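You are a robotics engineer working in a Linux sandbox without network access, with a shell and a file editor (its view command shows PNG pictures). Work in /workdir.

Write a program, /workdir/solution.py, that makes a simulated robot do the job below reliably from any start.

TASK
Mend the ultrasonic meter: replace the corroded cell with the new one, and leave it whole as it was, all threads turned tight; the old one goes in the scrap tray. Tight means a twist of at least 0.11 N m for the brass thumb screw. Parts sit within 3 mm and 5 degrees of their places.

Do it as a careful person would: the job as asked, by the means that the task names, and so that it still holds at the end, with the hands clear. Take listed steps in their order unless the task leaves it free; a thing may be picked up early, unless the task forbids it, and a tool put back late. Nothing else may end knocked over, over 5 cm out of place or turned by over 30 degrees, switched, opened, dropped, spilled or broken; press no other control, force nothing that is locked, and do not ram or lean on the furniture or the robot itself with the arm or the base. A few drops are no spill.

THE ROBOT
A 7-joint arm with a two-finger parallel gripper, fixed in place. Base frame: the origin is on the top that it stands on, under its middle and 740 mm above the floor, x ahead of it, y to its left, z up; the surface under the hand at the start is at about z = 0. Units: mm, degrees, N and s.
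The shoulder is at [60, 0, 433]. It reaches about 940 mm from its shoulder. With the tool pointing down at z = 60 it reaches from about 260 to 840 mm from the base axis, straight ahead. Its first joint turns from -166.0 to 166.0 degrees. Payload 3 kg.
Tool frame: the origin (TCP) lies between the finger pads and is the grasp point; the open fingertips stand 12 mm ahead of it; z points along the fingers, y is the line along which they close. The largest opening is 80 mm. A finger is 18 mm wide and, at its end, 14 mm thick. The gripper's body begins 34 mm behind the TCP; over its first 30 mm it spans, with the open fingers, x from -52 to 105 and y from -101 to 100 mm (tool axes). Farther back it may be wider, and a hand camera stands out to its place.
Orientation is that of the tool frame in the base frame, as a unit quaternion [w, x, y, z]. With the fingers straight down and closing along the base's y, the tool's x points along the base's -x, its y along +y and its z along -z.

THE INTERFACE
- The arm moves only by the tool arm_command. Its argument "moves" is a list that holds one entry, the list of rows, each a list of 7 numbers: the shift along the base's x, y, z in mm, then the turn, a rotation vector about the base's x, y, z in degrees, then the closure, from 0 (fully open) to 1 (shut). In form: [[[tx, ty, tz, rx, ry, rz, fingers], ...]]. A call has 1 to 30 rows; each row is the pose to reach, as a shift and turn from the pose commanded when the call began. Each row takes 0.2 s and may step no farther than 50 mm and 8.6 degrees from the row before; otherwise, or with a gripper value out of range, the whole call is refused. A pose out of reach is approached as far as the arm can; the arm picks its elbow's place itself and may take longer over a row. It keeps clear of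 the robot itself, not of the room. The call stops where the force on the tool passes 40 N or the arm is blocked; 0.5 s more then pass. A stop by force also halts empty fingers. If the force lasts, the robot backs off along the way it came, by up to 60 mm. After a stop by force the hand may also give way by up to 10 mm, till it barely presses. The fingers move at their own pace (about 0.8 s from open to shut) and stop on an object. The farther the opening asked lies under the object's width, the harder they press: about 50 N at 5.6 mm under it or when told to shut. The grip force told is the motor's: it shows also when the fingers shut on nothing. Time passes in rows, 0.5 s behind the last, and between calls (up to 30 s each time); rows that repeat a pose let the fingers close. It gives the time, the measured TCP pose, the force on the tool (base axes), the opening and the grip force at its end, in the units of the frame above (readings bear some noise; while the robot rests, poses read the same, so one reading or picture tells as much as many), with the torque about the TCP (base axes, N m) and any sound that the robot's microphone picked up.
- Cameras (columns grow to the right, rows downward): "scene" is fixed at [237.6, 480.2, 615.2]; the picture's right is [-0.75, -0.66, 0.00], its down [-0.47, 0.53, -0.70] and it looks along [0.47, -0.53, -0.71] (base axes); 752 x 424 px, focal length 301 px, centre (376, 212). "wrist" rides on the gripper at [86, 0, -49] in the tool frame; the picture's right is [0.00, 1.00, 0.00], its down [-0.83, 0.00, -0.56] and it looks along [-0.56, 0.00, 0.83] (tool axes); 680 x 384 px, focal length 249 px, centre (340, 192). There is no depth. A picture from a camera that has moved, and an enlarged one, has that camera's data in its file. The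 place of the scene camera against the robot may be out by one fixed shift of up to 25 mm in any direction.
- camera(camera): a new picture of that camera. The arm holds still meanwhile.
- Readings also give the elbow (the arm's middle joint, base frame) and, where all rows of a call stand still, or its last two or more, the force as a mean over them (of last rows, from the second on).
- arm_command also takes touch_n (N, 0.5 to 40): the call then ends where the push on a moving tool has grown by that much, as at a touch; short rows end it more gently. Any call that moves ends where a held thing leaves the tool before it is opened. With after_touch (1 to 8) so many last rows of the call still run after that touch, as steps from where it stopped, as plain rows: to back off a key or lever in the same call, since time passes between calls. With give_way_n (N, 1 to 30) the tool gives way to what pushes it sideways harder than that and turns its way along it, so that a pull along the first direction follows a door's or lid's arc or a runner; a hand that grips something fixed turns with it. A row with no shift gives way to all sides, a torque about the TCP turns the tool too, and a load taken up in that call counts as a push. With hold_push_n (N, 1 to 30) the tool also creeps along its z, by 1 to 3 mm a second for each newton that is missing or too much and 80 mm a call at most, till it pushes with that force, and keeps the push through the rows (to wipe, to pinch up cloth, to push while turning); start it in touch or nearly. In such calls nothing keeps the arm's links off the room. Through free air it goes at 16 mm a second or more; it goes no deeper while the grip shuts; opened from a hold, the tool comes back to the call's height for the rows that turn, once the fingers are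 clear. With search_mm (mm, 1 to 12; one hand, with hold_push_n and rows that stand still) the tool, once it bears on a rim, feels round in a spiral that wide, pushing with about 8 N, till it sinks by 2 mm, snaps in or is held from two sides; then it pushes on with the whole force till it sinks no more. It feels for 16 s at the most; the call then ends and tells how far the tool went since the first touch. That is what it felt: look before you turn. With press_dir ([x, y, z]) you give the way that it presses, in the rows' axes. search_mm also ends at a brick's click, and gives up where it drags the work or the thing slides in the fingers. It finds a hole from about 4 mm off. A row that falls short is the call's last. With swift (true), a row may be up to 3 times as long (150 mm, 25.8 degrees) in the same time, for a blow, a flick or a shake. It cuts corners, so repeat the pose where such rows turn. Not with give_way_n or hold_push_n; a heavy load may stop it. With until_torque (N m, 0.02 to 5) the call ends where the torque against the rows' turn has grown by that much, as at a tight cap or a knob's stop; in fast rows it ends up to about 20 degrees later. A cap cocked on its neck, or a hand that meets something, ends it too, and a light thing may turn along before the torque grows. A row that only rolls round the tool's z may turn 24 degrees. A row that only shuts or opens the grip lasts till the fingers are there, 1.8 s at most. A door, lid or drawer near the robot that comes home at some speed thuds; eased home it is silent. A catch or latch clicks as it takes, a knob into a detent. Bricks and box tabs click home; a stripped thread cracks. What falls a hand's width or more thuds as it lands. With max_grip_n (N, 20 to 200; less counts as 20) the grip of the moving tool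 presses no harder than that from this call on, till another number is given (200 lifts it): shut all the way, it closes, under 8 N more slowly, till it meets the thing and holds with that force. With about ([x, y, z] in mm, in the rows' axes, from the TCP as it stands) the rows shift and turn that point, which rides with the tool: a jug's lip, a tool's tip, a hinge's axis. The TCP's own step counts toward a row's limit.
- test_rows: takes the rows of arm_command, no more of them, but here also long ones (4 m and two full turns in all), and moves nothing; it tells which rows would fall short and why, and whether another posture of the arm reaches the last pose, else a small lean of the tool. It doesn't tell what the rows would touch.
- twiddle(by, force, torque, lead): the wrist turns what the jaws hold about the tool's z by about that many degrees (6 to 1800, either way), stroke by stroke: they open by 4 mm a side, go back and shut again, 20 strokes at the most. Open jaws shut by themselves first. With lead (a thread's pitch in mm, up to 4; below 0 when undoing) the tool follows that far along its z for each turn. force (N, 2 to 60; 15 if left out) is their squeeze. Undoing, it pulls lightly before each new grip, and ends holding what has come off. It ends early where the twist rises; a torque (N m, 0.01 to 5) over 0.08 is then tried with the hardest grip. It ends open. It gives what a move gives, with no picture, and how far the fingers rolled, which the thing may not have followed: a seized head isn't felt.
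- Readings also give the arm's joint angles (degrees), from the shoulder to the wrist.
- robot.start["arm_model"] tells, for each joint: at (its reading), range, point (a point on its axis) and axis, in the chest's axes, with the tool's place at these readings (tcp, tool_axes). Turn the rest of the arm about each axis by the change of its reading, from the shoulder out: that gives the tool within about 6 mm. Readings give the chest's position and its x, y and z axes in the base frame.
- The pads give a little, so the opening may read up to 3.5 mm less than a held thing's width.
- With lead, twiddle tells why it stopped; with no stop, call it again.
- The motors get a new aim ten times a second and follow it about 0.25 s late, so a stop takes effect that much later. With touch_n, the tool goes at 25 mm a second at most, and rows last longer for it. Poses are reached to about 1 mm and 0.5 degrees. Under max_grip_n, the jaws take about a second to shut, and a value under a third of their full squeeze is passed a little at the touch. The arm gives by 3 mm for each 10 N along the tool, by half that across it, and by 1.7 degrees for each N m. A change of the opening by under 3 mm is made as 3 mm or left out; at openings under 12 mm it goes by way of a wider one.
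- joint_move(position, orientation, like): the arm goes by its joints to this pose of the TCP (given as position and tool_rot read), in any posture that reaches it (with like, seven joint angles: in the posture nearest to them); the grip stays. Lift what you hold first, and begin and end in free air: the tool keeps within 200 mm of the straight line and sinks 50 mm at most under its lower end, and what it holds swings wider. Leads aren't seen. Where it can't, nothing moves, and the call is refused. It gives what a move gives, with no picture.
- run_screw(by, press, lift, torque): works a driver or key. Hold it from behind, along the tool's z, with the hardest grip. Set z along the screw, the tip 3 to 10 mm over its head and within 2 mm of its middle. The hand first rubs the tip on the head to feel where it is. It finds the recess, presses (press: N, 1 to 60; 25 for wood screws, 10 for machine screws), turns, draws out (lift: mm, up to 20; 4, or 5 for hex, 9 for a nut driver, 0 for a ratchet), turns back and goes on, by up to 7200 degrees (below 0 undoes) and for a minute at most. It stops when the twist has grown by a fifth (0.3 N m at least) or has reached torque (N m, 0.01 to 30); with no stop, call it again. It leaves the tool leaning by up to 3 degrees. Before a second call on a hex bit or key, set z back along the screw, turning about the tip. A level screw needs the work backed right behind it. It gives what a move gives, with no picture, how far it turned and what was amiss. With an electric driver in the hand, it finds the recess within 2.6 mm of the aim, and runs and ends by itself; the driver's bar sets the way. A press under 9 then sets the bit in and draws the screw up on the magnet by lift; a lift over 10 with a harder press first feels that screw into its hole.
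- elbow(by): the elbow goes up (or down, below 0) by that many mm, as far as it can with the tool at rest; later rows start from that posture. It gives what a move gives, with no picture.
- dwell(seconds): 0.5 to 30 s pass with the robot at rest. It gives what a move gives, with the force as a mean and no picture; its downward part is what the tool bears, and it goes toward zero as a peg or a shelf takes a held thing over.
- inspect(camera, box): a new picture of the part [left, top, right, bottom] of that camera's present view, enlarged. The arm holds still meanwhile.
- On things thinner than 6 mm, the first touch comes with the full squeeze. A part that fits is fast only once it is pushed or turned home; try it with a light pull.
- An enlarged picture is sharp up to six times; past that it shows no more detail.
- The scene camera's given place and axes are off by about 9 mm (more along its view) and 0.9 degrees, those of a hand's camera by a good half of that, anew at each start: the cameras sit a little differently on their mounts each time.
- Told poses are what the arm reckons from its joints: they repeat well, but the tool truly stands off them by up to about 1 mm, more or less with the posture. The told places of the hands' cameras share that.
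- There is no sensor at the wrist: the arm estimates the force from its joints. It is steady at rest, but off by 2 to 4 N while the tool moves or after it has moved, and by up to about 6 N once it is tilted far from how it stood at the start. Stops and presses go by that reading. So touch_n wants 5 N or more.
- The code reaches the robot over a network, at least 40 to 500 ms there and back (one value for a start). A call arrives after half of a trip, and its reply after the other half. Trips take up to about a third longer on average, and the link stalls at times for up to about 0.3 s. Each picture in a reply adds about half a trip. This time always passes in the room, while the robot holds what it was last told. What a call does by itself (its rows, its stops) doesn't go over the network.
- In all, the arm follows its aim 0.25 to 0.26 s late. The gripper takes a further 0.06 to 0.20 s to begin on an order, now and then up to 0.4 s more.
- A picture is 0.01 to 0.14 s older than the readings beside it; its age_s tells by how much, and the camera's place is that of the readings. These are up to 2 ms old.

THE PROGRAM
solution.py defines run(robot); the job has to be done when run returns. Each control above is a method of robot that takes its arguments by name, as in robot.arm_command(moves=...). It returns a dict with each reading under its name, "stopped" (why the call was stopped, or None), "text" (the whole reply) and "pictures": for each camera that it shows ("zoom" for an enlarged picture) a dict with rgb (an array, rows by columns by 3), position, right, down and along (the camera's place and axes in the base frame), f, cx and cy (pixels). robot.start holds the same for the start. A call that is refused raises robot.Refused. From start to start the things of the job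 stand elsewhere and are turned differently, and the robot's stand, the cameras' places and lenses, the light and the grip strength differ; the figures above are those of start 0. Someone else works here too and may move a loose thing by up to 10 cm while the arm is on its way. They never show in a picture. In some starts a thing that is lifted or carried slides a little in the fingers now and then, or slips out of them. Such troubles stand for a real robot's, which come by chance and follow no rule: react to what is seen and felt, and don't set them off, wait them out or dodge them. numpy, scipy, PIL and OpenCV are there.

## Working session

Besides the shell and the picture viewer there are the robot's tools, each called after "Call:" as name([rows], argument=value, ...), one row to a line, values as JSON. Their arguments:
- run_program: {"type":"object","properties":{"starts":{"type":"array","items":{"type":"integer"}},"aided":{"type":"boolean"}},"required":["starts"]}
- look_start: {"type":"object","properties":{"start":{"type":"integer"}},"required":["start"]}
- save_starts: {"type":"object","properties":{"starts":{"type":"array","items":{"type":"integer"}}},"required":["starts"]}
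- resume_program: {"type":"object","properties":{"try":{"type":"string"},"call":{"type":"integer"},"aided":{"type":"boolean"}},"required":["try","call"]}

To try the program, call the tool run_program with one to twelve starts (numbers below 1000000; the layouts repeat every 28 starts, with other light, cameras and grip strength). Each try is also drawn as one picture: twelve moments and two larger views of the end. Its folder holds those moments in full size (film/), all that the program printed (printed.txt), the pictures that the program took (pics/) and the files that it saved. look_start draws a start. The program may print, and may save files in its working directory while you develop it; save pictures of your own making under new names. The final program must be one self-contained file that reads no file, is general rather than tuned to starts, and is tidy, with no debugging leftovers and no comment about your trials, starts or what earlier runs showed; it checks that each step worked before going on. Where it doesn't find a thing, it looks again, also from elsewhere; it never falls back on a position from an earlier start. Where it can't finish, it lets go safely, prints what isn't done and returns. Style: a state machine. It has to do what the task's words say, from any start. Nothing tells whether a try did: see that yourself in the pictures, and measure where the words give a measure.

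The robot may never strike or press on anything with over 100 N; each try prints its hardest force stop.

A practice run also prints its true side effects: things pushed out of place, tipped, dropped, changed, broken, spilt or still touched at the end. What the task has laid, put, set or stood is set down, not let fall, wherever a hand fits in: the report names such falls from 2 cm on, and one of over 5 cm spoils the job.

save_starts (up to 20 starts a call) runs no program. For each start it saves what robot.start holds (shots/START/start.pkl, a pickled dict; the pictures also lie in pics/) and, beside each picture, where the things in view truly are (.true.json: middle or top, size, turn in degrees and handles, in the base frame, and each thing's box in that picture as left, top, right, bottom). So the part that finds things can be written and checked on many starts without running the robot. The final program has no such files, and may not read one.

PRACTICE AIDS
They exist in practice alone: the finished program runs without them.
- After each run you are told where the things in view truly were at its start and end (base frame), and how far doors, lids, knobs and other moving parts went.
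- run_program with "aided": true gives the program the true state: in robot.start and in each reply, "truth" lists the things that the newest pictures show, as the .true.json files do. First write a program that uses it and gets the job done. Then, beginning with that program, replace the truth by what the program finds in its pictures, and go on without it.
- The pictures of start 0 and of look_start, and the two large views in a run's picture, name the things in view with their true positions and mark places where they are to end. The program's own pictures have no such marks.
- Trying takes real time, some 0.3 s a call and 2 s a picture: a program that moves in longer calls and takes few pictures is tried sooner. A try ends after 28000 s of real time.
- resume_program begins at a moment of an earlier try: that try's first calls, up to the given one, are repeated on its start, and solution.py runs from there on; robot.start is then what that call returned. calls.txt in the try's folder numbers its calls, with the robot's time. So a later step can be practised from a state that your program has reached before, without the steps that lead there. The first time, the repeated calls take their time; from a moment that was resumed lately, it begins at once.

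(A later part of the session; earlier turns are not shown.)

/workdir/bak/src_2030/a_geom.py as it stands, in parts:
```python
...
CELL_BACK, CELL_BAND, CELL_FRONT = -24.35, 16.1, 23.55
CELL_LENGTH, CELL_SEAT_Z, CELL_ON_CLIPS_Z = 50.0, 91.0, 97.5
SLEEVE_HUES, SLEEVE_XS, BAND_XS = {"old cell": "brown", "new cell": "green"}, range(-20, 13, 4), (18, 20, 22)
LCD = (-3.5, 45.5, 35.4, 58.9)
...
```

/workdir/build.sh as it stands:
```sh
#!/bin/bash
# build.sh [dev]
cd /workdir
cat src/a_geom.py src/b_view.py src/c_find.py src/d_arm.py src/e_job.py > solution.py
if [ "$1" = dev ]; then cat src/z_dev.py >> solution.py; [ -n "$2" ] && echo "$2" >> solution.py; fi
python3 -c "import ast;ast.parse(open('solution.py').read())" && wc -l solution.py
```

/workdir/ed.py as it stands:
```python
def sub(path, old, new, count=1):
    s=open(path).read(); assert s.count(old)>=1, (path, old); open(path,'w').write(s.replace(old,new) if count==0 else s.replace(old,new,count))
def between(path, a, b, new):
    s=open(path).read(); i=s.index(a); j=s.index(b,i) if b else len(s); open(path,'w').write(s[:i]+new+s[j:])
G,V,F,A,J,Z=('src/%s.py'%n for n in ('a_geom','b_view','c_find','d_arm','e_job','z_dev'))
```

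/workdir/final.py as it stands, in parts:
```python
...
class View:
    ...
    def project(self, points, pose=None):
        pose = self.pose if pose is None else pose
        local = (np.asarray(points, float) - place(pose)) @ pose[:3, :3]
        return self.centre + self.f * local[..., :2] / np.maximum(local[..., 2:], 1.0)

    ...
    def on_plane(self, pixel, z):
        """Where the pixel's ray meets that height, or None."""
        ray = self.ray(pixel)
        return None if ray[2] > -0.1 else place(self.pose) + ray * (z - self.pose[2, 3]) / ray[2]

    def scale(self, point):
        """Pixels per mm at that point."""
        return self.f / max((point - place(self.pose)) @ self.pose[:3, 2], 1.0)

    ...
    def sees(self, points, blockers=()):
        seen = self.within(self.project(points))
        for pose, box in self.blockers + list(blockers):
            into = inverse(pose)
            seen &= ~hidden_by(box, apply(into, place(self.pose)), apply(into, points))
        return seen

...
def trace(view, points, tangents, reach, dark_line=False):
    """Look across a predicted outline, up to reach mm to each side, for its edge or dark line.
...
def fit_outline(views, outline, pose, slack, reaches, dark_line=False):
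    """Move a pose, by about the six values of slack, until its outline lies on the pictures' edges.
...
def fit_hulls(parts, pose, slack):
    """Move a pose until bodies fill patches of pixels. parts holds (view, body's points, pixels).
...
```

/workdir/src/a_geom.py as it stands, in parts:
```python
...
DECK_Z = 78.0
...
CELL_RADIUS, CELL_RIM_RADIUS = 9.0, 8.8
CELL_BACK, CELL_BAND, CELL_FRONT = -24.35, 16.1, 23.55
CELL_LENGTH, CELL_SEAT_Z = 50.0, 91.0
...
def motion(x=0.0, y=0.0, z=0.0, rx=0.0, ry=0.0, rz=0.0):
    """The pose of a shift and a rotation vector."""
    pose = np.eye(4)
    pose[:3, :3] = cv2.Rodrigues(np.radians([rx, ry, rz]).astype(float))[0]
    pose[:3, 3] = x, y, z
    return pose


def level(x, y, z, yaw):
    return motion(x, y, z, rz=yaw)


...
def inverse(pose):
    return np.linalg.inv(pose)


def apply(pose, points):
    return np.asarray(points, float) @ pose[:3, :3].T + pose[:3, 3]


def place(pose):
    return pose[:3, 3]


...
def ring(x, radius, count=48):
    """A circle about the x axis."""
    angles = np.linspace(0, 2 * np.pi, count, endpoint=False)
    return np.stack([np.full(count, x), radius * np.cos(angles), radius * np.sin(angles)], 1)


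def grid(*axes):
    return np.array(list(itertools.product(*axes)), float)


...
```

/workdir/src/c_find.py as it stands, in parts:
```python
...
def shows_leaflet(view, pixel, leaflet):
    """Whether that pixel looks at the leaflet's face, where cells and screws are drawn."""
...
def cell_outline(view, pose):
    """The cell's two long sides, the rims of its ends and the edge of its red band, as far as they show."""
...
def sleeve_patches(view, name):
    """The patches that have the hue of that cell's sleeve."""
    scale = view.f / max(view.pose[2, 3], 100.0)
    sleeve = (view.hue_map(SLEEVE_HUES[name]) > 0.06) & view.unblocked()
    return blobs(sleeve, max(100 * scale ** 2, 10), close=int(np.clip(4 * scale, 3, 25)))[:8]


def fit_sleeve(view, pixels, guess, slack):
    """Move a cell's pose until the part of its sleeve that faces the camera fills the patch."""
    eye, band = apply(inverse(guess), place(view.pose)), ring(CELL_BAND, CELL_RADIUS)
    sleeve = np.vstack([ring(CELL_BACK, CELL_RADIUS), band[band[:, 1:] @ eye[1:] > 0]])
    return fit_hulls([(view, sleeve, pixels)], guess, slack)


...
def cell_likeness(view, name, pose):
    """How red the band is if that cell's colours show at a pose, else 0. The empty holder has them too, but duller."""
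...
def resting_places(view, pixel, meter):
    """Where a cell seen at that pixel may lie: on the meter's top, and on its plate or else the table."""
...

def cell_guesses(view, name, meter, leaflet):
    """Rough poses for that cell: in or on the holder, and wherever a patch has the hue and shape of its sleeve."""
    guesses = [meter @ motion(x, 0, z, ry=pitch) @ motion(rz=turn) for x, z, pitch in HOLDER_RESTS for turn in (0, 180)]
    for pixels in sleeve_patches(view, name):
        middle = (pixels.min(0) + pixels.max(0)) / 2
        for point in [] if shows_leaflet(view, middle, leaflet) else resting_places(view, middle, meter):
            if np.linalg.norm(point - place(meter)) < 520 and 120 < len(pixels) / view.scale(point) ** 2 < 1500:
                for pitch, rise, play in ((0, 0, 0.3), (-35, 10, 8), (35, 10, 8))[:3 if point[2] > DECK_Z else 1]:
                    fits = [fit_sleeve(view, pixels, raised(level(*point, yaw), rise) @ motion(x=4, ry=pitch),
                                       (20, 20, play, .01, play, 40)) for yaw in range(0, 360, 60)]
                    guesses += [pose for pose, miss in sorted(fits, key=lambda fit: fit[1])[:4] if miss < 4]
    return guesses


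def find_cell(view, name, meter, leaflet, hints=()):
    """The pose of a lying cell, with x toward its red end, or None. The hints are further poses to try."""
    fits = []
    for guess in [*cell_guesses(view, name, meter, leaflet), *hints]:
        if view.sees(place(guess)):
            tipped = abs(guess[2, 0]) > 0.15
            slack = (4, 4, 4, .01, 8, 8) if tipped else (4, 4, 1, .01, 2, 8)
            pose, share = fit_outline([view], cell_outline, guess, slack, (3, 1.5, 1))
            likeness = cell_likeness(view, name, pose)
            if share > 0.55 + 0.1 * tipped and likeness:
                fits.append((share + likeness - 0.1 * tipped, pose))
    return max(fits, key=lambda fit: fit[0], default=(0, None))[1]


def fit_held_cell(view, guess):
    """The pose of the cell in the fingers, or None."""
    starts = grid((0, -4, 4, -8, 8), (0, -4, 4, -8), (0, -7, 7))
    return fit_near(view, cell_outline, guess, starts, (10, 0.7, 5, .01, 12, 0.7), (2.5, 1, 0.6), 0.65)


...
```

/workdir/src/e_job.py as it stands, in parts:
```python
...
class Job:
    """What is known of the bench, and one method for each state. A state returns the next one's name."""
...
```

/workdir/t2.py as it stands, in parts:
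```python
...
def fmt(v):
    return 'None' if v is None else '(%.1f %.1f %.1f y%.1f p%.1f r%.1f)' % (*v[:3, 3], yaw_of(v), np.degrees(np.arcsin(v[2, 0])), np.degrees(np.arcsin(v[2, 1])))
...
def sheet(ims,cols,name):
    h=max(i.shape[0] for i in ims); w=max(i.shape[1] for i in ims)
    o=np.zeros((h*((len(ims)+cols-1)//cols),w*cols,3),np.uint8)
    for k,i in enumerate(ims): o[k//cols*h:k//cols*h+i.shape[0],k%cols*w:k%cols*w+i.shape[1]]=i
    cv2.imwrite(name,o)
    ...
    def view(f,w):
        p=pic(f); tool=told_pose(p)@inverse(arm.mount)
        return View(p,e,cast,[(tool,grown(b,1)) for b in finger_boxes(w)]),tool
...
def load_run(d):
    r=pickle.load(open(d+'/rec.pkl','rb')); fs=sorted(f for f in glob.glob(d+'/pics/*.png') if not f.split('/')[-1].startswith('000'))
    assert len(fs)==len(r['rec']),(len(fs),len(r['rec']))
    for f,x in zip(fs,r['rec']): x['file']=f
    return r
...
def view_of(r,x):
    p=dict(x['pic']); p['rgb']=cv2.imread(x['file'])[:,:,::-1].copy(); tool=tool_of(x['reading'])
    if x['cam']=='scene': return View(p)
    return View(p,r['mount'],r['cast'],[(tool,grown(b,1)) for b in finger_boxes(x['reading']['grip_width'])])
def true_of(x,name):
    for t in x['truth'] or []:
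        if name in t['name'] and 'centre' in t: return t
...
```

```bash
cd /workdir && cat > t45.py <<'E'
from t2 import *
ims=[]
for d in ('8028','8035'):
  r=load_run('runs/107_start'+d)
  for x in [x for x in r['rec'] if x['state']=='fetch_cell'][:6]:
    v=view_of(r,x); t=true_of(x,'corroded')
    if not t: continue
    fits=[fit_outline([v],cell_outline,level(*t['centre'],t['yaw'])@motion(ry=p),(2,2,1,.01,8,3),(3,1.5,1)) for p in range(-60,61,10)]
    pose,share=max(fits,key=lambda f:f[1])
    p,tg=cell_outline(v,pose)
    if len(p)<5: continue
    found,n,good=trace(v,apply(pose,p),tg@pose[:3,:3].T,1)
    pt=sleeve_patches(v,'old cell')
    print(x['file'][-12:],fmt(inverse(r['meter'])@pose),round(share,2),round(cell_likeness(v,'old cell',pose),2),round(v.scale(place(pose)),1),[(round(len(q)/v.scale(place(pose))**2),round(fit_sleeve(v,q,pose,(2,2,2,.01,4,4))[1],1)) for q in pt])
    im=v.rgb[:,:,::-1].copy()
    for q in pt: im[q[:,1].astype(int),q[:,0].astype(int),0]=255
    for u,ok in zip(v.project(apply(pose,p)),good): cv2.circle(im,tuple(int(c) for c in u),1,(0,255,255) if ok else (0,0,255),-1)
    ims.append(cv2.resize(im,None,fx=.75,fy=.75))
sheet(ims,3,'pics/x.png')
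E
python3 t45.py; cat t43.py | head -30; python3 t43.py
```

```text
40_wrist.png (-13.1 -5.6 103.1 y4.2 p-23.8 r0.0) 0.97 0.37 1.2 [(1660, inf), (1025, 2.9), (344, 6.2), (140, 18.4), (60, 41.6), (40, 55.0)]
42_wrist.png (-13.7 -6.3 102.9 y3.1 p-22.8 r-0.5) 0.82 0.37 1.4 [(864, 2.4), (500, 2.9), (316, 4.3), (272, 6.6), (177, 105.5), (168, 3.8), (129, 21.5), (122, 45.3)]
145_zoom.png (-12.5 -5.2 100.2 y4.6 p-23.1 r0.2) 0.89 0.38 3.6 [(741, 3.6), (607, 18.2), (171, 11.5)]
48_wrist.png (-11.7 -5.3 101.8 y3.8 p-19.2 r-0.1) 0.98 0.35 1.1 [(2333, inf), (809, 2.1), (581, 15.7), (467, 19.4), (415, 2.8), (75, 244.2), (62, 21.2), (62, 35.3)]
50_wrist.png (-12.3 -5.7 102.0 y3.3 p-22.9 r-0.2) 0.9 0.36 1.2 [(830, 4.3), (786, 9.2), (404, 17.6), (333, 1.7), (301, 2.5), (134, 35.4), (123, 36.1), (93, 38.2)]
52_wrist.png (-13.1 -3.9 101.8 y3.0 p-25.3 r-0.6) 0.9 0.33 1.2 [(1897, 159.3), (882, 0.9), (815, 2.1), (613, 13.5), (372, 178.3), (352, inf), (99, 235.0)]
38_wrist.png (7.1 18.3 105.1 y-87.5 p-53.0 r0.3) 0.89 0.42 1.4 [(968, 1.2), (737, inf), (362, 35.5), (302, 4.7), (232, 34.9), (124, 146.7), (121, 178.5), (114, 4.5)]
142_zoom.png (7.4 18.2 104.4 y-87.7 p-52.9 r0.2) 0.93 0.42 5.5 [(789, 1.3), (528, 7.4)]
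44_wrist.png (6.9 17.8 104.2 y-86.4 p-52.4 r0.7) 0.9 0.39 1.3 [(808, 1.2), (683, inf), (502, 1.5), (428, 1.5), (353, 4.4), (318, 43.9), (236, 202.7), (228, 198.8)]
147_zoom.png (7.4 17.9 104.5 y-88.1 p-53.0 r0.0) 0.87 0.43 3.9 [(782, 1.3), (683, 1.3), (97, 16.9)]
49_wrist.png (7.1 17.6 104.7 y-87.3 p-52.6 r0.3) 0.85 0.4 1.3 [(792, 1.0), (665, inf), (515, 1.1), (417, 1.7), (351, 4.2), (320, 44.3), (219, 33.1), (192, 31.7)]
152_zoom.png (6.9 18.1 103.9 y-86.9 p-52.5 r0.6) 0.89 0.44 3.9 [(787, 1.3), (621, 1.5), (75, 25.1)]
import glob,re,collections
n=0;ev=[]
for d in sorted(glob.glob('runs/*_start*')):
    r=int(d[5:8])
    if r<30: continue
    try: p=open(d+'/printed.txt').read(); log=open(d+'/log.txt').read()
    except: continue
    if '[drop' in p or not re.search(r'^L S|^\[gain.*L S|^L ',p,re.M): continue
    n+=1
    L=log.split('\n')
    for i,l in enumerate(L):
        if '!! Dropped' in l:
            what=re.search(r"\('(.*?)'",l).group(1); where=re.findall(r"'(\w+):\d+'",l)[:3]
            pos=re.search(r'p\[(.*?)\]',L[i-1]); row=re.search(r'row (\d+)',L[i-1])
            nxt=next((x for x in L[i:] if 'find_c' in x and 'TRUE' in x),'')
            ev.append((what,d[5:],'/'.join(where),pos and pos.group(1),nxt.split('TRUE')[-1][-45:],'FAIL' if 'Stopped' in p else ''))
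print(n,'runs',collections.Counter(e[0] for e in ev))
for e in sorted(ev): print(*e)
179 runs Counter({'new cell': 10, 'cover': 8, 'old cell': 6})
cover 035_start16 seat_cover/set_cover_down/ease_cover 490.3, 311.8, 131.6  
cover 037_start11 fetch_cover/move/follow 214.7, 489.7, 131.9  
cover 048_start505 fetch_cover/move/follow 540.4, 292.1, 130.3  
cover 048_start514 park_cover/set_cover_down/ease_cover 489.0, 312.3, 131.3  
cover 068_start1015 seat_cover/set_cover_down/travel 147.0, 745.0, 136.1  ery cover [146.0, 745.0, 14.0] y-136.0 t0 
cover 099_start23 seat_cover/set_cover_down/ease_cover 489.7, 303.0, 128.0  ery cover [491.0, 300.0, 98.0] y-180.0 t0 
cover 102_start8027 fetch_cover/move/follow 539.2, 341.6, 128.4  ery cover [540.0, 342.0, 92.0] y180.0 t0 FAIL
cover 102_start8027 park_cover/set_cover_down/ease_cover 539.6, 300.2, 128.6  ery cover [538.0, 229.0, 26.0] y-178.0 t134 FAIL
new cell 037_start11 insert_cell/travel/move 16.8, 486.1, 104.6  
new cell 048_start514 insert_cell/travel/move 489.1, 386.7, 129.4  
new cell 063_start1015 lay_cell_down/travel/move 8.9, 416.2, 79.8  new cell [77.0, 454.0, 18.0] y44.0 t148 
new cell 063_start1025 insert_cell/travel/move 396.2, 542.9, 129.3  new cell [400.0, 536.0, 9.0] y105.0 t1 
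new cell 067_start1004 insert_cell/travel/move 249.6, 593.2, 128.9  new cell [227.0, 689.0, 9.0] y17.0 t72 
new cell 070_start1000 insert_cell/travel/move 539.2, 287.5, 129.4  new cell [511.0, 284.0, 9.0] y-179.0 t137 FAIL
new cell 070_start1000 lay_cell_down/travel/move 370.7, 228.2, 116.3  new cell [373.0, 248.0, 13.0] y-91.0 t113 FAIL
new cell 079_start4004 insert_cell/travel/move 539.8, 237.0, 129.2  new cell [540.0, 231.0, 9.0] y-179.0 t5 
new cell 099_start6020 insert_cell/travel/move 494.2, 262.4, 129.6  new cell [489.0, 265.0, 9.0] y-132.0 t24 
new cell 101_start8010 insert_cell/travel/move 502.8, 351.6, 129.6  new cell [482.0, 352.0, 9.0] y-156.0 t43 
old cell 037_start11 pull_old_cell/move/follow 156.3, 489.9, 120.6  
old cell 063_start1017 bin_old_cell/travel/move 529.1, 294.7, 138.1  oded cell [501.0, 270.0, 91.0] y168.0 t87 
old cell 063_start1017 bin_old_cell/travel/move 626.2, 184.3, 134.4  oded cell [614.0, 198.0, 9.0] y179.0 t94 
old cell 068_start1006 bin_old_cell/travel/move 675.8, -291.2, 137.4  oded cell [666.0, -295.0, 9.0] y137.0 t171 
old cell 079_start3023 bin_old_cell/travel/move 712.7, 189.8, 132.5  oded cell [756.0, 429.0, 9.0] y-12.0 t150 
old cell 102_start8023 bin_old_cell/search/travel 312.4, 575.2, 149.2  oded cell [351.0, 674.0, 9.0] y65.0 t176 
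```

View /workdir/pics/x.png

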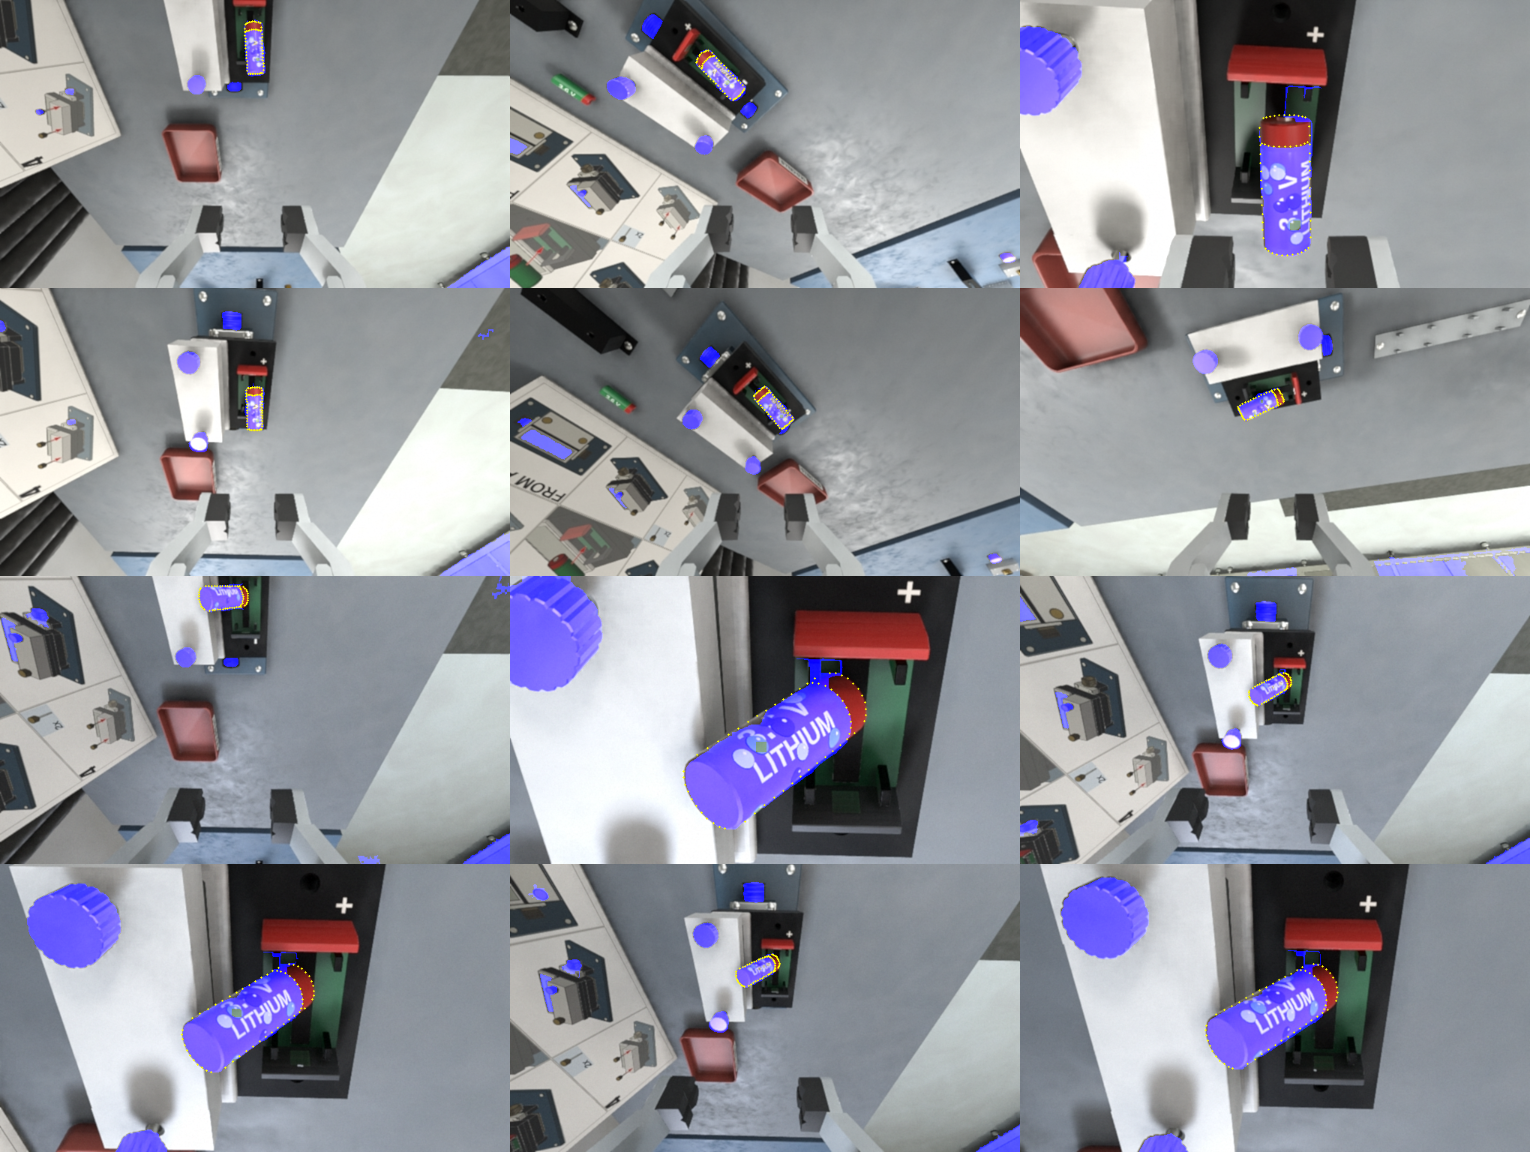

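```bash
cd /workdir && cp bak/src_2030/a_geom.py src/a_geom.py && python3 - <<'E'
from ed import *
between(F,'def cell_guesses','def fit_held_cell','''def cell_guesses(view, name, meter, leaflet):
    """Rough poses for that cell: in or on the holder, and wherever a patch has the hue and shape of its sleeve."""
    guesses = [meter @ motion(z=z, rz=turn) for z, turn in grid((CELL_SEAT_Z, CELL_ON_CLIPS_Z), (0, 180))]
    for pixels in sleeve_patches(view, name):
        middle = (pixels.min(0) + pixels.max(0)) / 2
        for point in [] if shows_leaflet(view, middle, leaflet) else resting_places(view, middle, meter):
            if np.linalg.norm(point - place(meter)) < 520 and 120 < len(pixels) / view.scale(point) ** 2 < 1500:
                for pitch in (0, -18, 18, -36, 36, -54, 54) if point[2] > DECK_Z else (0,):
                    spot = view.on_plane(middle, CELL_TIPPED_Z) if pitch else point
                    fits = [fit_sleeve(view, pixels, level(*spot, yaw) @ motion(x=4, ry=pitch), (20, 20, .3, .01, .3, 40))
                            for yaw in range(0, 360, 60)]
                    guesses += [pose for pose, miss in sorted(fits, key=lambda fit: fit[1])[:4] if miss < 4]
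    return guesses


def find_cell(view, name, meter, leaflet, hints=()):
    """The pose of a lying cell, with x toward its red end, or None. The hints are further poses to try."""
    fits = []
    for guess in [*cell_guesses(view, name, meter, leaflet), *hints]:
        if view.sees(place(guess)):
            tipped = abs(guess[2, 0]) > 0.15
            slack = (4, 4, 2, .01, 6, 8) if tipped else (4, 4, 1, .01, 2, 8)
            pose, share = fit_outline([view], cell_outline, guess, slack, (5, 3, 3, 1.5, 1) if tipped else (3, 1.5, 1))
            likeness = cell_likeness(view, name, pose)
            if share > (0.78 if tipped else 0.55) and likeness:
                fits.append((share + likeness - 0.08 * tipped, pose))
    return max(fits, key=lambda fit: fit[0], default=(0, None))[1]


''')
sub(G,"CELL_LENGTH, CELL_SEAT_Z, CELL_ON_CLIPS_Z = 50.0, 91.0, 97.5\n","CELL_LENGTH, CELL_SEAT_Z, CELL_ON_CLIPS_Z, CELL_TIPPED_Z = 50.0, 91.0, 97.5, 102.0\n")
sub(F,'''def fit_sleeve(view, pixels, guess, slack):
    """Move a cell's pose until the part of its sleeve that faces the camera fills the patch."""
    eye, band = apply(inverse(guess), place(view.pose)), ring(CELL_BAND, CELL_RADIUS)
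    sleeve = np.vstack([ring(CELL_BACK, CELL_RADIUS), band[band[:, 1:] @ eye[1:] > 0]])
    return fit_hulls([(view, sleeve, pixels)], guess, slack)
''','''def fit_sleeve(view, pixels, guess, pitch):
    """Move a cell's level pose until the part of its sleeve that faces the camera fills the patch, at that pitch."""
    tip = motion(ry=pitch)
    eye, band = apply(inverse(guess @ tip), place(view.pose)), ring(CELL_BAND, CELL_RADIUS)
    sleeve = apply(tip, np.vstack([ring(CELL_BACK, CELL_RADIUS), band[band[:, 1:] @ eye[1:] > 0]]))
    pose, miss = fit_hulls([(view, sleeve, pixels)], guess, (20, 20, 0.3, .01, 0.3, 40))
    return pose @ tip, miss
''')
sub(F,'''                    fits = [fit_sleeve(view, pixels, level(*spot, yaw) @ motion(x=4, ry=pitch), (20, 20, .3, .01, .3, 40))
''','''                    fits = [fit_sleeve(view, pixels, level(*spot, yaw) @ motion(x=4), pitch)
''')
E
OMP_NUM_THREADS=1 OPENBLAS_NUM_THREADS=1 timeout 570 python3 t47.py 107
```

```text
107_start8016 174_zoom.png new cell ['miss', 'ok [ 0. -1.  0.] 0 p0']
107_start8016 178_zoom.png new cell ['miss', 'ok [ 1. -1.  1.] 0 p0']
107_start8016 183_zoom.png new cell ['miss', 'ok [ 1. -0.  1.] -0 p-0']
107_start8016 188_zoom.png new cell ['miss', 'ok [ 1. -1.  1.] 0 p0']
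107_start8016 193_zoom.png new cell ['miss', 'ok [ 0. -1.  1.] 0 p0']
107_start8028 142_wrist.png old cell ['off[-14.  -2.  -2.] -1 p2', 'off[-14.  -2.  -2.] -1 p2']
107_start8028 152_wrist.png old cell ['miss', 'near[-0. -2.  5.] 2 p-18']
107_start8028 167_wrist.png old cell ['miss', 'near[-0. -2.  5.] 2 p-19']
107_start8035 138_wrist.png old cell ['off[ -0.  -3. -13.] -0 p1', 'ok [-0. -0.  2.] 1 p-54']
107_start8035 142_zoom.png old cell ['miss', 'ok [-0. -1.  0.] 1 p-53']
107_start8035 144_wrist.png old cell ['off[  7.  -1. -13.] 32 p-4', 'off[  7.  -1. -13.] 32 p-4']
107_start8035 149_wrist.png old cell ['off[  7.  -1. -13.] 29 p-3', 'ok [0. 0. 0.] 2 p-52']
107_start8035 154_wrist.png old cell ['off[  6.  -1. -14.] 26 p-3', 'ok [-0. -0.  1.] 1 p-53']
107_start8035 157_zoom.png old cell ['miss', 'ok [ 0. -1.  0.] 2 p-52']
107_start8035 161_wrist.png old cell ['miss', 'ok [-0. -0.  0.] 1 p-52']
107_start8035 168_wrist.png new cell ['FALSE[153.  36.  80.] 71 p-1', 'FALSE[153.  36.  80.] 71 p-1']
107_start8035 172_wrist.png old cell ['miss', 'ok [-0. -0.  0.] 2 p-52']
('new cell', 'check_cell', 'ok ', 'ok ') 8
('new cell', 'fetch_cell', 'FAL', 'FAL') 1
('new cell', 'fetch_cell', 'mis', 'mis') 45
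('new cell', 'fetch_cell', 'mis', 'ok ') 5
('new cell', 'fetch_cell', 'nea', 'nea') 1
('new cell', 'fetch_cell', 'ok ', 'ok ') 61
('new cell', 'survey', 'mis', 'mis') 9
('new cell', 'survey', 'ok ', 'ok ') 27
('old cell', 'fetch_cell', 'mis', 'mis') 50
('old cell', 'fetch_cell', 'mis', 'nea') 2
('old cell', 'fetch_cell', 'mis', 'ok ') 4
('old cell', 'fetch_cell', 'nea', 'nea') 3
('old cell', 'fetch_cell', 'non', 'non') 29
('old cell', 'fetch_cell', 'off', 'off') 2
('old cell', 'fetch_cell', 'off', 'ok ') 3
('old cell', 'fetch_cell', 'ok ', 'ok ') 20
time [ 0.59903967  5.7057116  10.45380831]
```

```bash
cd /workdir && cp src/c_find.py /tmp/c_find_b.py && python3 - <<'E'
from ed import *
sub(F,'''    guesses = [meter @ motion(z=z, rz=turn) for z, turn in grid((CELL_SEAT_Z, CELL_ON_CLIPS_Z), (0, 180))]
''','''    guesses = [meter @ motion(x, 0, z, ry=pitch) @ motion(rz=turn) for x, z, pitch in HOLDER_RESTS for turn in (0, 180)]
''')
sub(G,"CELL_LENGTH, CELL_SEAT_Z, CELL_ON_CLIPS_Z, CELL_TIPPED_Z = 50.0, 91.0, 97.5, 102.0\n","""CELL_LENGTH, CELL_SEAT_Z, CELL_TIPPED_Z = 50.0, 91.0, 102.0
# x, z and pitch of a cell in the holder: pressed home, lying on the clips, or with one end on a post
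HOLDER_RESTS = [(0, CELL_SEAT_Z, 0), (0, 97.5, 0), (-5, 103, 15), (5, 103, -15), (-13, 100, 24), (13, 100, -24)]
""")
E
OMP_NUM_THREADS=1 OPENBLAS_NUM_THREADS=1 timeout 570 python3 t47.py 107_start8028 107_start8014
```

```text
107_start8028 140_wrist.png old cell ['miss', 'near[0. 1. 4.] 0 p-24']
107_start8028 142_wrist.png old cell ['off[-14.  -2.  -2.] -1 p2', 'ok [1. 2. 3.] -1 p-22']
107_start8028 145_zoom.png old cell ['miss', 'ok [-0.  1.  0.] 1 p-23']
107_start8028 148_wrist.png old cell ['miss', 'ok [-2.  1.  3.] -0 p-19']
107_start8028 152_wrist.png old cell ['miss', 'near[-0. -2.  5.] 2 p-18']
107_start8028 155_wrist.png old cell ['miss', 'ok [2. 1. 3.] 1 p-23']
107_start8028 157_wrist.png old cell ['near[-11.   0.  -2.] -0 p1', 'ok [2. 1. 3.] 0 p-21']
107_start8028 161_wrist.png old cell ['miss', 'ok [2. 1. 3.] 1 p-23']
107_start8028 167_wrist.png old cell ['miss', 'near[-0. -2.  5.] 2 p-19']
107_start8028 169_wrist.png old cell ['miss', 'ok [2. 1. 3.] 1 p-23']
107_start8028 172_wrist.png old cell ['miss', 'ok [1. 1. 3.] 0 p-22']
107_start8028 174_wrist.png old cell ['miss', 'near[ 0. -0.  5.] -1 p-24']
('new cell', 'fetch_cell', 'mis', 'mis') 19
('new cell', 'fetch_cell', 'ok ', 'ok ') 11
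('new cell', 'survey', 'mis', 'mis') 2
('new cell', 'survey', 'ok ', 'ok ') 4
('old cell', 'fetch_cell', 'mis', 'mis') 5
('old cell', 'fetch_cell', 'mis', 'nea') 4
('old cell', 'fetch_cell', 'mis', 'ok ') 6
('old cell', 'fetch_cell', 'nea', 'ok ') 1
('old cell', 'fetch_cell', 'non', 'non') 8
('old cell', 'fetch_cell', 'off', 'ok ') 1
('old cell', 'fetch_cell', 'ok ', 'ok ') 5
time [3.29879212 6.56007171 9.0610044 ]
```

```bash
cd /workdir && cat x_faults.py; tail -5 runs/107_start8033/solution.py; (OMP_NUM_THREADS=1 OPENBLAS_NUM_THREADS=1 nice -n 19 python3 t47.py 073 074 079 099 10[1236] > t47.out 2>&1 &) ; ./build.sh dev "$(cat x_faults.py x_notight.py)"; cat x_notight.py; awk 'length>120' src/[a-e]*.py
```

```text
import random,os; _R=random.Random(os.urandom(8))
_FAULTS={'old cell':[_R.randrange(5,24)],'new cell':[_R.randrange(4,26)]}
_FAULTS={'old cell':[_R.randrange(5,34)],'new cell':[_R.randrange(4,32)]}

_LIKE=[]
def _m(name,value):
    open('margins.txt','a').write('%s\t%.3f\n'%(name,value)); return value
1885 solution.py
Job.start_screw=lambda self: 'withdraw'
```

```bash
cd /workdir && cat > x_faults2.py <<'E'
import random,os; _R=random.Random(os.urandom(8))
_FAULTS={'old cell':[_R.randrange(5,11)]}
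_mh=Job.measure_held_cell; _once=[]
def _mh2(self):
    r=_mh(self)
    if not _once: _once.append(1); _FAULTS['new cell']=[_R.randrange(1,5)]
    return r
Job.measure_held_cell=_mh2
E
./build.sh dev "$(cat x_faults2.py x_notight.py)"
```

```text
1891 solution.py
```

Call:
run_program(starts=[8033,8028,8035,8016,8036,8037,8038,8039,8040,8041,8042,8043], aided=true)

```text
start 8033: the program ran to its end; ended at 647 s after 242 calls; force stops 0; side effects: none; picture: runs/108_start8033/film.png
truly, at the start (base frame, mm): white battery cover middle [540.0, 242.0, 92.0], turned 180.0 degrees; new cell middle [400.0, 177.0, 9.0], turned 46.0 degrees; brass thumb screw middle [584.0, 242.0, 97.0], turned -180.0 degrees; brass thumb screw middle [496.0, 242.0, 97.0], turned -180.0 degrees; scrap tray top [770.0, 120.0, 4.0], turned 0.0 degrees; leaflet middle [460.0, -15.0, 133.0], turned 178.0 degrees
truly, at the end (base frame, mm): white battery cover middle [540.0, 242.0, 92.0], turned 180.0 degrees; brass thumb screw middle [584.0, 242.0, 97.0], turned -26.0 degrees; brass thumb screw middle [496.0, 242.0, 97.0], turned -28.0 degrees; corroded cell middle [768.0, 123.0, 13.0], turned 180.0 degrees; scrap tray top [770.0, 120.0, 4.0], turned 0.0 degrees; leaflet middle [460.0, -15.0, 133.0], turned 178.0 degrees; scrap tray middle [770.0, 120.0, 15.0], turned -180.0 degrees
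L S u u fC pC pull bin [drop old cell] !Dropped(old cell) BACK fc bin ct fc ins [drop new cell] !Dropped(new cell) BACK fc ins cc fC sC !Dropped(cover) BACK fC t t W | lean -116..79 mast 354

start 8028: the program ran to its end; ended at 570 s after 237 calls; force stops 0; side effects: none; picture: runs/108_start8028/film.png
truly, at the start (base frame, mm): white battery cover middle [540.0, 242.0, 92.0], turned 180.0 degrees; new cell middle [408.0, 41.0, 9.0], turned -4.0 degrees; brass thumb screw middle [584.0, 242.0, 97.0], turned -180.0 degrees; brass thumb screw middle [496.0, 242.0, 97.0], turned -180.0 degrees; scrap tray top [770.0, 120.0, 4.0], turned 0.0 degrees
truly, at the end (base frame, mm): white battery cover middle [540.0, 242.0, 92.0], turned 180.0 degrees; brass thumb screw middle [584.0, 242.0, 101.0], turned 14.0 degrees; brass thumb screw middle [496.0, 242.0, 101.0], turned 12.0 degrees; corroded cell middle [770.0, 120.0, 13.0], turned 177.0 degrees; scrap tray top [770.0, 120.0, 4.0], turned 0.0 degrees; scrap tray middle [770.0, 120.0, 15.0], turned 180.0 degrees; leaflet middle [514.0, -116.0, 133.0], turned 177.0 degrees
L S [elbow 42>42] [elbow 86>65] u u fC pC pull bin [drop old cell] !Dropped(old cell) BACK fc !Blocked(the fingers find no room at the old cell) BACK fC pC fc bin ct fc ins lay_cell_down fc ins [drop new cell] !Dropped(new cell) BACK fc ins cc fC sC s W | lean -70..113 mast 338

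start 8035: the program ran to its end; ended at 577 s after 239 calls; force stops 0; side effects: none; picture: runs/108_start8035/film.png
truly, at the start (base frame, mm): white battery cover middle [540.0, 242.0, 92.0], turned 180.0 degrees; new cell middle [386.0, 216.0, 12.0], turned 95.0 degrees; brass thumb screw middle [584.0, 242.0, 97.0], turned -180.0 degrees; brass thumb screw middle [496.0, 242.0, 97.0], turned -180.0 degrees; scrap tray top [770.0, 120.0, 4.0], turned 0.0 degrees; leaflet middle [590.0, -79.0, 133.0], turned -174.0 degrees; scrap tray middle [770.0, 120.0, 15.0], turned 180.0 degrees
truly, at the end (base frame, mm): white battery cover middle [540.0, 242.0, 92.0], turned -180.0 degrees; brass thumb screw middle [584.0, 242.0, 101.0], turned 10.0 degrees; brass thumb screw middle [496.0, 242.0, 101.0], turned 19.0 degrees; corroded cell middle [770.0, 121.0, 13.0], turned 150.0 degrees; scrap tray top [770.0, 120.0, 4.0], turned 0.0 degrees; leaflet middle [590.0, -79.0, 133.0], turned -174.0 degrees; scrap tray middle [770.0, 120.0, 15.0], turned -180.0 degrees
L S u u fC pC pull bin [drop old cell] !Dropped(old cell) BACK fc bin ct fc ins [drop new cell] !Dropped(new cell) BACK fc fc !Blocked(the fingers find no room at the new cell) BACK fC pC fc ins cc fC sC s W | lean -108..95 mast 330

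start 8016: the program ran to its end; ended at 1549 s after 361 calls; force stops 0; side effects: none; picture: runs/108_start8016/film.png
truly, at the start (base frame, mm): white battery cover middle [518.0, -104.0, 92.0], turned 135.0 degrees; new cell middle [369.0, -46.0, 9.0], turned -173.0 degrees; brass thumb screw middle [549.0, -136.0, 97.0], turned 135.0 degrees; brass thumb screw middle [487.0, -73.0, 97.0], turned 135.0 degrees; scrap tray top [594.0, -353.0, 4.0], turned -45.0 degrees; leaflet middle [330.0, -374.0, 133.0], turned 127.0 degrees
truly, at the end (base frame, mm): white battery cover middle [478.0, -144.0, 98.0], turned 135.0 degrees; new cell middle [369.0, -46.0, 9.0], turned -173.0 degrees; brass thumb screw middle [509.0, -176.0, 108.0], turned -31.0 degrees; brass thumb screw middle [447.0, -114.0, 108.0], turned -30.0 degrees; corroded cell middle [521.0, -105.0, 107.0], turned -90.0 degrees; scrap tray top [594.0, -353.0, 4.0], turned -45.0 degrees; scrap tray middle [594.0, -353.0, 15.0], turned 135.0 degrees; leaflet middle [330.0, -374.0, 133.0], turned 127.0 degrees
Stopped: the step fetch_cell failed again and again. Not done: the old cell is not in the scrap tray; the new cell is not in the meter; the cover is not on the meter; the thumb screws are not tight.
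L S u u fC pC pull bin [drop old cell] !Dropped(old cell) BACK fc fc fc fc fc fc fc fc fc fc fc fc fc fc fc fc fc fc fc fc fc fc fc fc | lean -82..98 mast 261

start 8036: the program ran to its end; ended at 498 s after 193 calls; force stops 0; side effects: none; picture: runs/108_start8036/film.png
truly, at the start (base frame, mm): white battery cover middle [540.0, 192.0, 92.0], turned 180.0 degrees; new cell middle [378.0, 320.0, 9.0], turned -49.0 degrees; brass thumb screw middle [584.0, 192.0, 97.0], turned -180.0 degrees; brass thumb screw middle [496.0, 192.0, 97.0], turned -180.0 degrees; scrap tray top [770.0, 70.0, 4.0], turned 0.0 degrees
truly, at the end (base frame, mm): white battery cover middle [540.0, 192.0, 92.0], turned 180.0 degrees; brass thumb screw middle [584.0, 192.0, 101.0], turned 15.0 degrees; brass thumb screw middle [496.0, 192.0, 101.0], turned 17.0 degrees; corroded cell middle [769.0, 83.0, 13.0], turned -179.0 degrees; scrap tray top [770.0, 70.0, 4.0], turned 0.0 degrees; scrap tray middle [770.0, 70.0, 15.0], turned -180.0 degrees; leaflet middle [461.0, -140.0, 133.0], turned 178.0 degrees
L S [elbow 54>54] [elbow 104>44] u u fC pC pull [drop old cell] !Dropped(old cell) BACK fc bin ct fc ins [drop new cell] !Dropped(new cell) BACK fc ins cc fC sC s W | lean -39..105 mast 347

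start 8037: the program ran to its end; ended at 530 s after 189 calls; force stops 0; side effects: none; picture: runs/108_start8037/film.png
truly, at the start (base frame, mm): white battery cover middle [540.0, 292.0, 92.0], turned 180.0 degrees; new cell middle [358.0, 452.0, 9.0], turned 149.0 degrees; brass thumb screw middle [584.0, 292.0, 97.0], turned -180.0 degrees; brass thumb screw middle [496.0, 292.0, 97.0], turned -180.0 degrees; scrap tray top [770.0, 170.0, 4.0], turned 0.0 degrees
truly, at the end (base frame, mm): white battery cover middle [540.0, 235.0, 98.0], turned -180.0 degrees; new cell middle [1100.0, 595.0, 9.0], turned 101.0 degrees; brass thumb screw middle [584.0, 234.0, 108.0], turned 14.0 degrees; brass thumb screw middle [496.0, 234.0, 108.0], turned 15.0 degrees; corroded cell middle [769.0, 169.0, 13.0], turned 180.0 degrees; scrap tray top [770.0, 170.0, 4.0], turned 0.0 degrees; scrap tray middle [770.0, 170.0, 15.0], turned -180.0 degrees; leaflet middle [514.0, -52.0, 133.0], turned -176.0 degrees
Stopped: the new cell was not found. Not done: the new cell is not in the meter; the cover is not on the meter; the thumb screws are not tight.
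L S [elbow 28>29] [elbow 66>39] u u fC pC pull [drop old cell] !Dropped(old cell) BACK fc bin ct fc ins [drop new cell] !Dropped(new cell) BACK fc fc !Unfinished(the new cell was not found) | lean -95..99 mast 194

start 8038: the program ran to its end; ended at 1086 s after 297 calls; force stops 0; side effects: sv cell on the floor; picture: runs/108_start8038/film.png
truly, at the start (base frame, mm): white battery cover middle [540.0, 292.0, 92.0], turned 180.0 degrees; new cell middle [341.0, 415.0, 9.0], turned -106.0 degrees; brass thumb screw middle [584.0, 292.0, 97.0], turned -180.0 degrees; brass thumb screw middle [496.0, 292.0, 97.0], turned -180.0 degrees; scrap tray top [770.0, 170.0, 4.0], turned 0.0 degrees; leaflet middle [508.0, -28.0, 133.0], turned -172.0 degrees; scrap tray middle [770.0, 170.0, 15.0], turned 180.0 degrees
truly, at the end (base frame, mm): white battery cover middle [540.0, 235.0, 98.0], turned 180.0 degrees; brass thumb screw middle [584.0, 235.0, 108.0], turned 15.0 degrees; brass thumb screw middle [496.0, 235.0, 108.0], turned 14.0 degrees; corroded cell middle [767.0, 175.0, 13.0], turned 180.0 degrees; scrap tray top [770.0, 170.0, 4.0], turned 0.0 degrees; scrap tray middle [770.0, 170.0, 15.0], turned 180.0 degrees; leaflet middle [508.0, -28.0, 133.0], turned -172.0 degrees
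Stopped: the new cell was not found. Not done: the new cell is not in the meter; the cover is not on the meter; the thumb screws are not tight.
L S u u fC pC pull bin [drop old cell] !Dropped(old cell) BACK fc bin ct fc ins [drop new cell] !Dropped(new cell) BACK fc fc fc fc fc fc fc fc fc !Unfinished(the new cell was not found) | lean -113..185 mast 136

start 8039: the program ran to its end; ended at 474 s after 210 calls; force stops 0; side effects: none; picture: runs/108_start8039/film.png
truly, at the start (base frame, mm): white battery cover middle [490.0, 192.0, 92.0], turned 180.0 degrees; new cell middle [326.0, 258.0, 9.0], turned 14.0 degrees; brass thumb screw middle [534.0, 192.0, 97.0], turned -180.0 degrees; brass thumb screw middle [446.0, 192.0, 97.0], turned -180.0 degrees; scrap tray top [720.0, 70.0, 4.0], turned 0.0 degrees; leaflet middle [439.0, -116.0, 133.0], turned -175.0 degrees
truly, at the end (base frame, mm): white battery cover middle [490.0, 192.0, 92.0], turned -180.0 degrees; brass thumb screw middle [534.0, 192.0, 101.0], turned 15.0 degrees; brass thumb screw middle [446.0, 192.0, 101.0], turned 14.0 degrees; corroded cell middle [721.0, 71.0, 13.0], turned -180.0 degrees; scrap tray top [720.0, 70.0, 4.0], turned 0.0 degrees; leaflet middle [439.0, -116.0, 133.0], turned -175.0 degrees; scrap tray middle [720.0, 70.0, 15.0], turned -180.0 degrees
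L S [elbow 37>37] [elbow 93>72] u u fC pC pull bin [drop old cell] !Dropped(old cell) BACK fc bin ct fc ins [drop new cell] !Dropped(new cell) BACK fc ins !Dropped(new cell) BACK fc ins cc fC sC slid10 s W | lean -56..132 mast 330

start 8040: the program ran to its end; ended at 485 s after 193 calls; force stops 0; side effects: none; picture: runs/108_start8040/film.png
truly, at the start (base frame, mm): white battery cover middle [458.0, 235.0, 92.0], turned -135.0 degrees; new cell middle [250.0, 278.0, 9.0], turned 114.0 degrees; brass thumb screw middle [489.0, 266.0, 97.0], turned -135.0 degrees; brass thumb screw middle [427.0, 204.0, 97.0], turned -135.0 degrees; scrap tray top [707.0, 311.0, 4.0], turned 45.0 degrees; leaflet middle [703.0, 11.0, 133.0], turned -139.0 degrees; scrap tray middle [707.0, 311.0, 15.0], turned -135.0 degrees
truly, at the end (base frame, mm): white battery cover middle [458.0, 234.0, 92.0], turned -135.0 degrees; brass thumb screw middle [489.0, 266.0, 101.0], turned 58.0 degrees; brass thumb screw middle [427.0, 204.0, 101.0], turned 61.0 degrees; corroded cell middle [705.0, 311.0, 13.0], turned -135.0 degrees; scrap tray top [707.0, 311.0, 4.0], turned 45.0 degrees; scrap tray middle [707.0, 311.0, 15.0], turned -135.0 degrees; leaflet middle [703.0, 11.0, 133.0], turned -139.0 degrees
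L S [elbow 47>47] [elbow 89>68] u u fC pC pull bin [drop old cell] !Dropped(old cell) BACK fc bin ct fc ins [drop new cell] !Dropped(new cell) BACK fc ins cc fC sC s W | lean -14..110 mast 274

start 8041: the program ran to its end; ended at 484 s after 207 calls; force stops 0; side effects: none; picture: runs/108_start8041/film.png
truly, at the start (base frame, mm): white battery cover middle [440.0, 292.0, 92.0], turned 180.0 degrees; new cell middle [250.0, 325.0, 11.0], turned -118.0 degrees; brass thumb screw middle [484.0, 292.0, 97.0], turned -180.0 degrees; brass thumb screw middle [396.0, 292.0, 97.0], turned -180.0 degrees; scrap tray top [670.0, 170.0, 4.0], turned 0.0 degrees; leaflet middle [507.0, -43.0, 133.0], turned -177.0 degrees; scrap tray middle [670.0, 170.0, 15.0], turned 180.0 degrees
truly, at the end (base frame, mm): white battery cover middle [440.0, 292.0, 92.0], turned -180.0 degrees; brass thumb screw middle [484.0, 292.0, 101.0], turned 17.0 degrees; brass thumb screw middle [396.0, 292.0, 101.0], turned 11.0 degrees; corroded cell middle [669.0, 171.0, 13.0], turned 180.0 degrees; scrap tray top [670.0, 170.0, 4.0], turned 0.0 degrees; scrap tray middle [670.0, 170.0, 15.0], turned -180.0 degrees; leaflet middle [507.0, -43.0, 133.0], turned -177.0 degrees
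L S [elbow 48>48] [elbow 107>44] u u fC pC pull [drop old cell] !Dropped(old cell) BACK fc bin ct fc ins [drop new cell] !Dropped(new cell) BACK fc ins lay_cell_down fc ins cc fC sC s W | lean -84..122 mast 290

start 8042: the program ran to its end; ended at 482 s after 178 calls; force stops 0; side effects: sv cell on the floor; picture: runs/108_start8042/film.png
truly, at the start (base frame, mm): white battery cover middle [105.0, 588.0, 92.0], turned -135.0 degrees; new cell middle [4.0, 472.0, 13.0], turned 16.0 degrees; brass thumb screw middle [137.0, 619.0, 97.0], turned -135.0 degrees; brass thumb screw middle [74.0, 557.0, 97.0], turned -135.0 degrees; scrap tray top [354.0, 664.0, 4.0], turned 45.0 degrees
truly, at the end (base frame, mm): white battery cover middle [145.0, 548.0, 98.0], turned -135.0 degrees; new cell middle [-43.0, 986.0, -731.0], turned -61.0 degrees; brass thumb screw middle [177.0, 579.0, 108.0], turned 61.0 degrees; brass thumb screw middle [115.0, 516.0, 108.0], turned 60.0 degrees; corroded cell middle [352.0, 665.0, 13.0], turned -135.0 degrees; scrap tray top [354.0, 664.0, 4.0], turned 45.0 degrees; leaflet middle [409.0, 417.0, 133.0], turned -131.0 degrees; scrap tray middle [354.0, 664.0, 15.0], turned -135.0 degrees
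Stopped: the new cell was not found. Not done: the new cell is not in the meter; the cover is not on the meter; the thumb screws are not tight.
L S [elbow 25>25] [elbow 62>37] u u fC pC pull bin [drop old cell] !Dropped(old cell) BACK fc bin ct fc ins [drop new cell] !Dropped(new cell) BACK fc !Unfinished(the new cell was not found) | lean -112..59 mast 164

start 8043: the program ran to its end; ended at 656 s after 233 calls; force stops 0; side effects: sv cell on the floor; picture: runs/108_start8043/film.png
truly, at the start (base frame, mm): white battery cover middle [105.0, 588.0, 92.0], turned -135.0 degrees; new cell middle [111.0, 456.0, 9.0], turned -146.0 degrees; brass thumb screw middle [136.0, 619.0, 97.0], turned -135.0 degrees; brass thumb screw middle [74.0, 557.0, 97.0], turned -135.0 degrees; scrap tray top [354.0, 664.0, 4.0], turned 45.0 degrees; leaflet middle [232.0, 378.0, 133.0], turned -131.0 degrees; scrap tray middle [354.0, 664.0, 15.0], turned -135.0 degrees
truly, at the end (base frame, mm): white battery cover middle [147.0, 744.0, 14.0], turned -135.0 degrees; brass thumb screw middle [177.0, 775.0, 24.0], turned 57.0 degrees; brass thumb screw middle [115.0, 713.0, 24.0], turned 59.0 degrees; corroded cell middle [347.0, 672.0, 13.0], turned -134.0 degrees; scrap tray top [354.0, 664.0, 4.0], turned 45.0 degrees; leaflet middle [232.0, 378.0, 133.0], turned -131.0 degrees; scrap tray middle [354.0, 664.0, 15.0], turned -135.0 degrees
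Stopped: the new cell was not found. Not done: the new cell is not in the meter; the cover is not on the meter; the thumb screws are not tight.
L S u u fC pC pull [drop old cell] !Dropped(old cell) BACK fc bin ct fc !Blocked(the fingers find no room at the new cell) BACK fC pC fc ins lay_cell_down fc ins [drop new cell] !Dropped(new cell) BACK fc fc fc !Unfinished(the new cell was not found) | lean -102..76 mast 168
```

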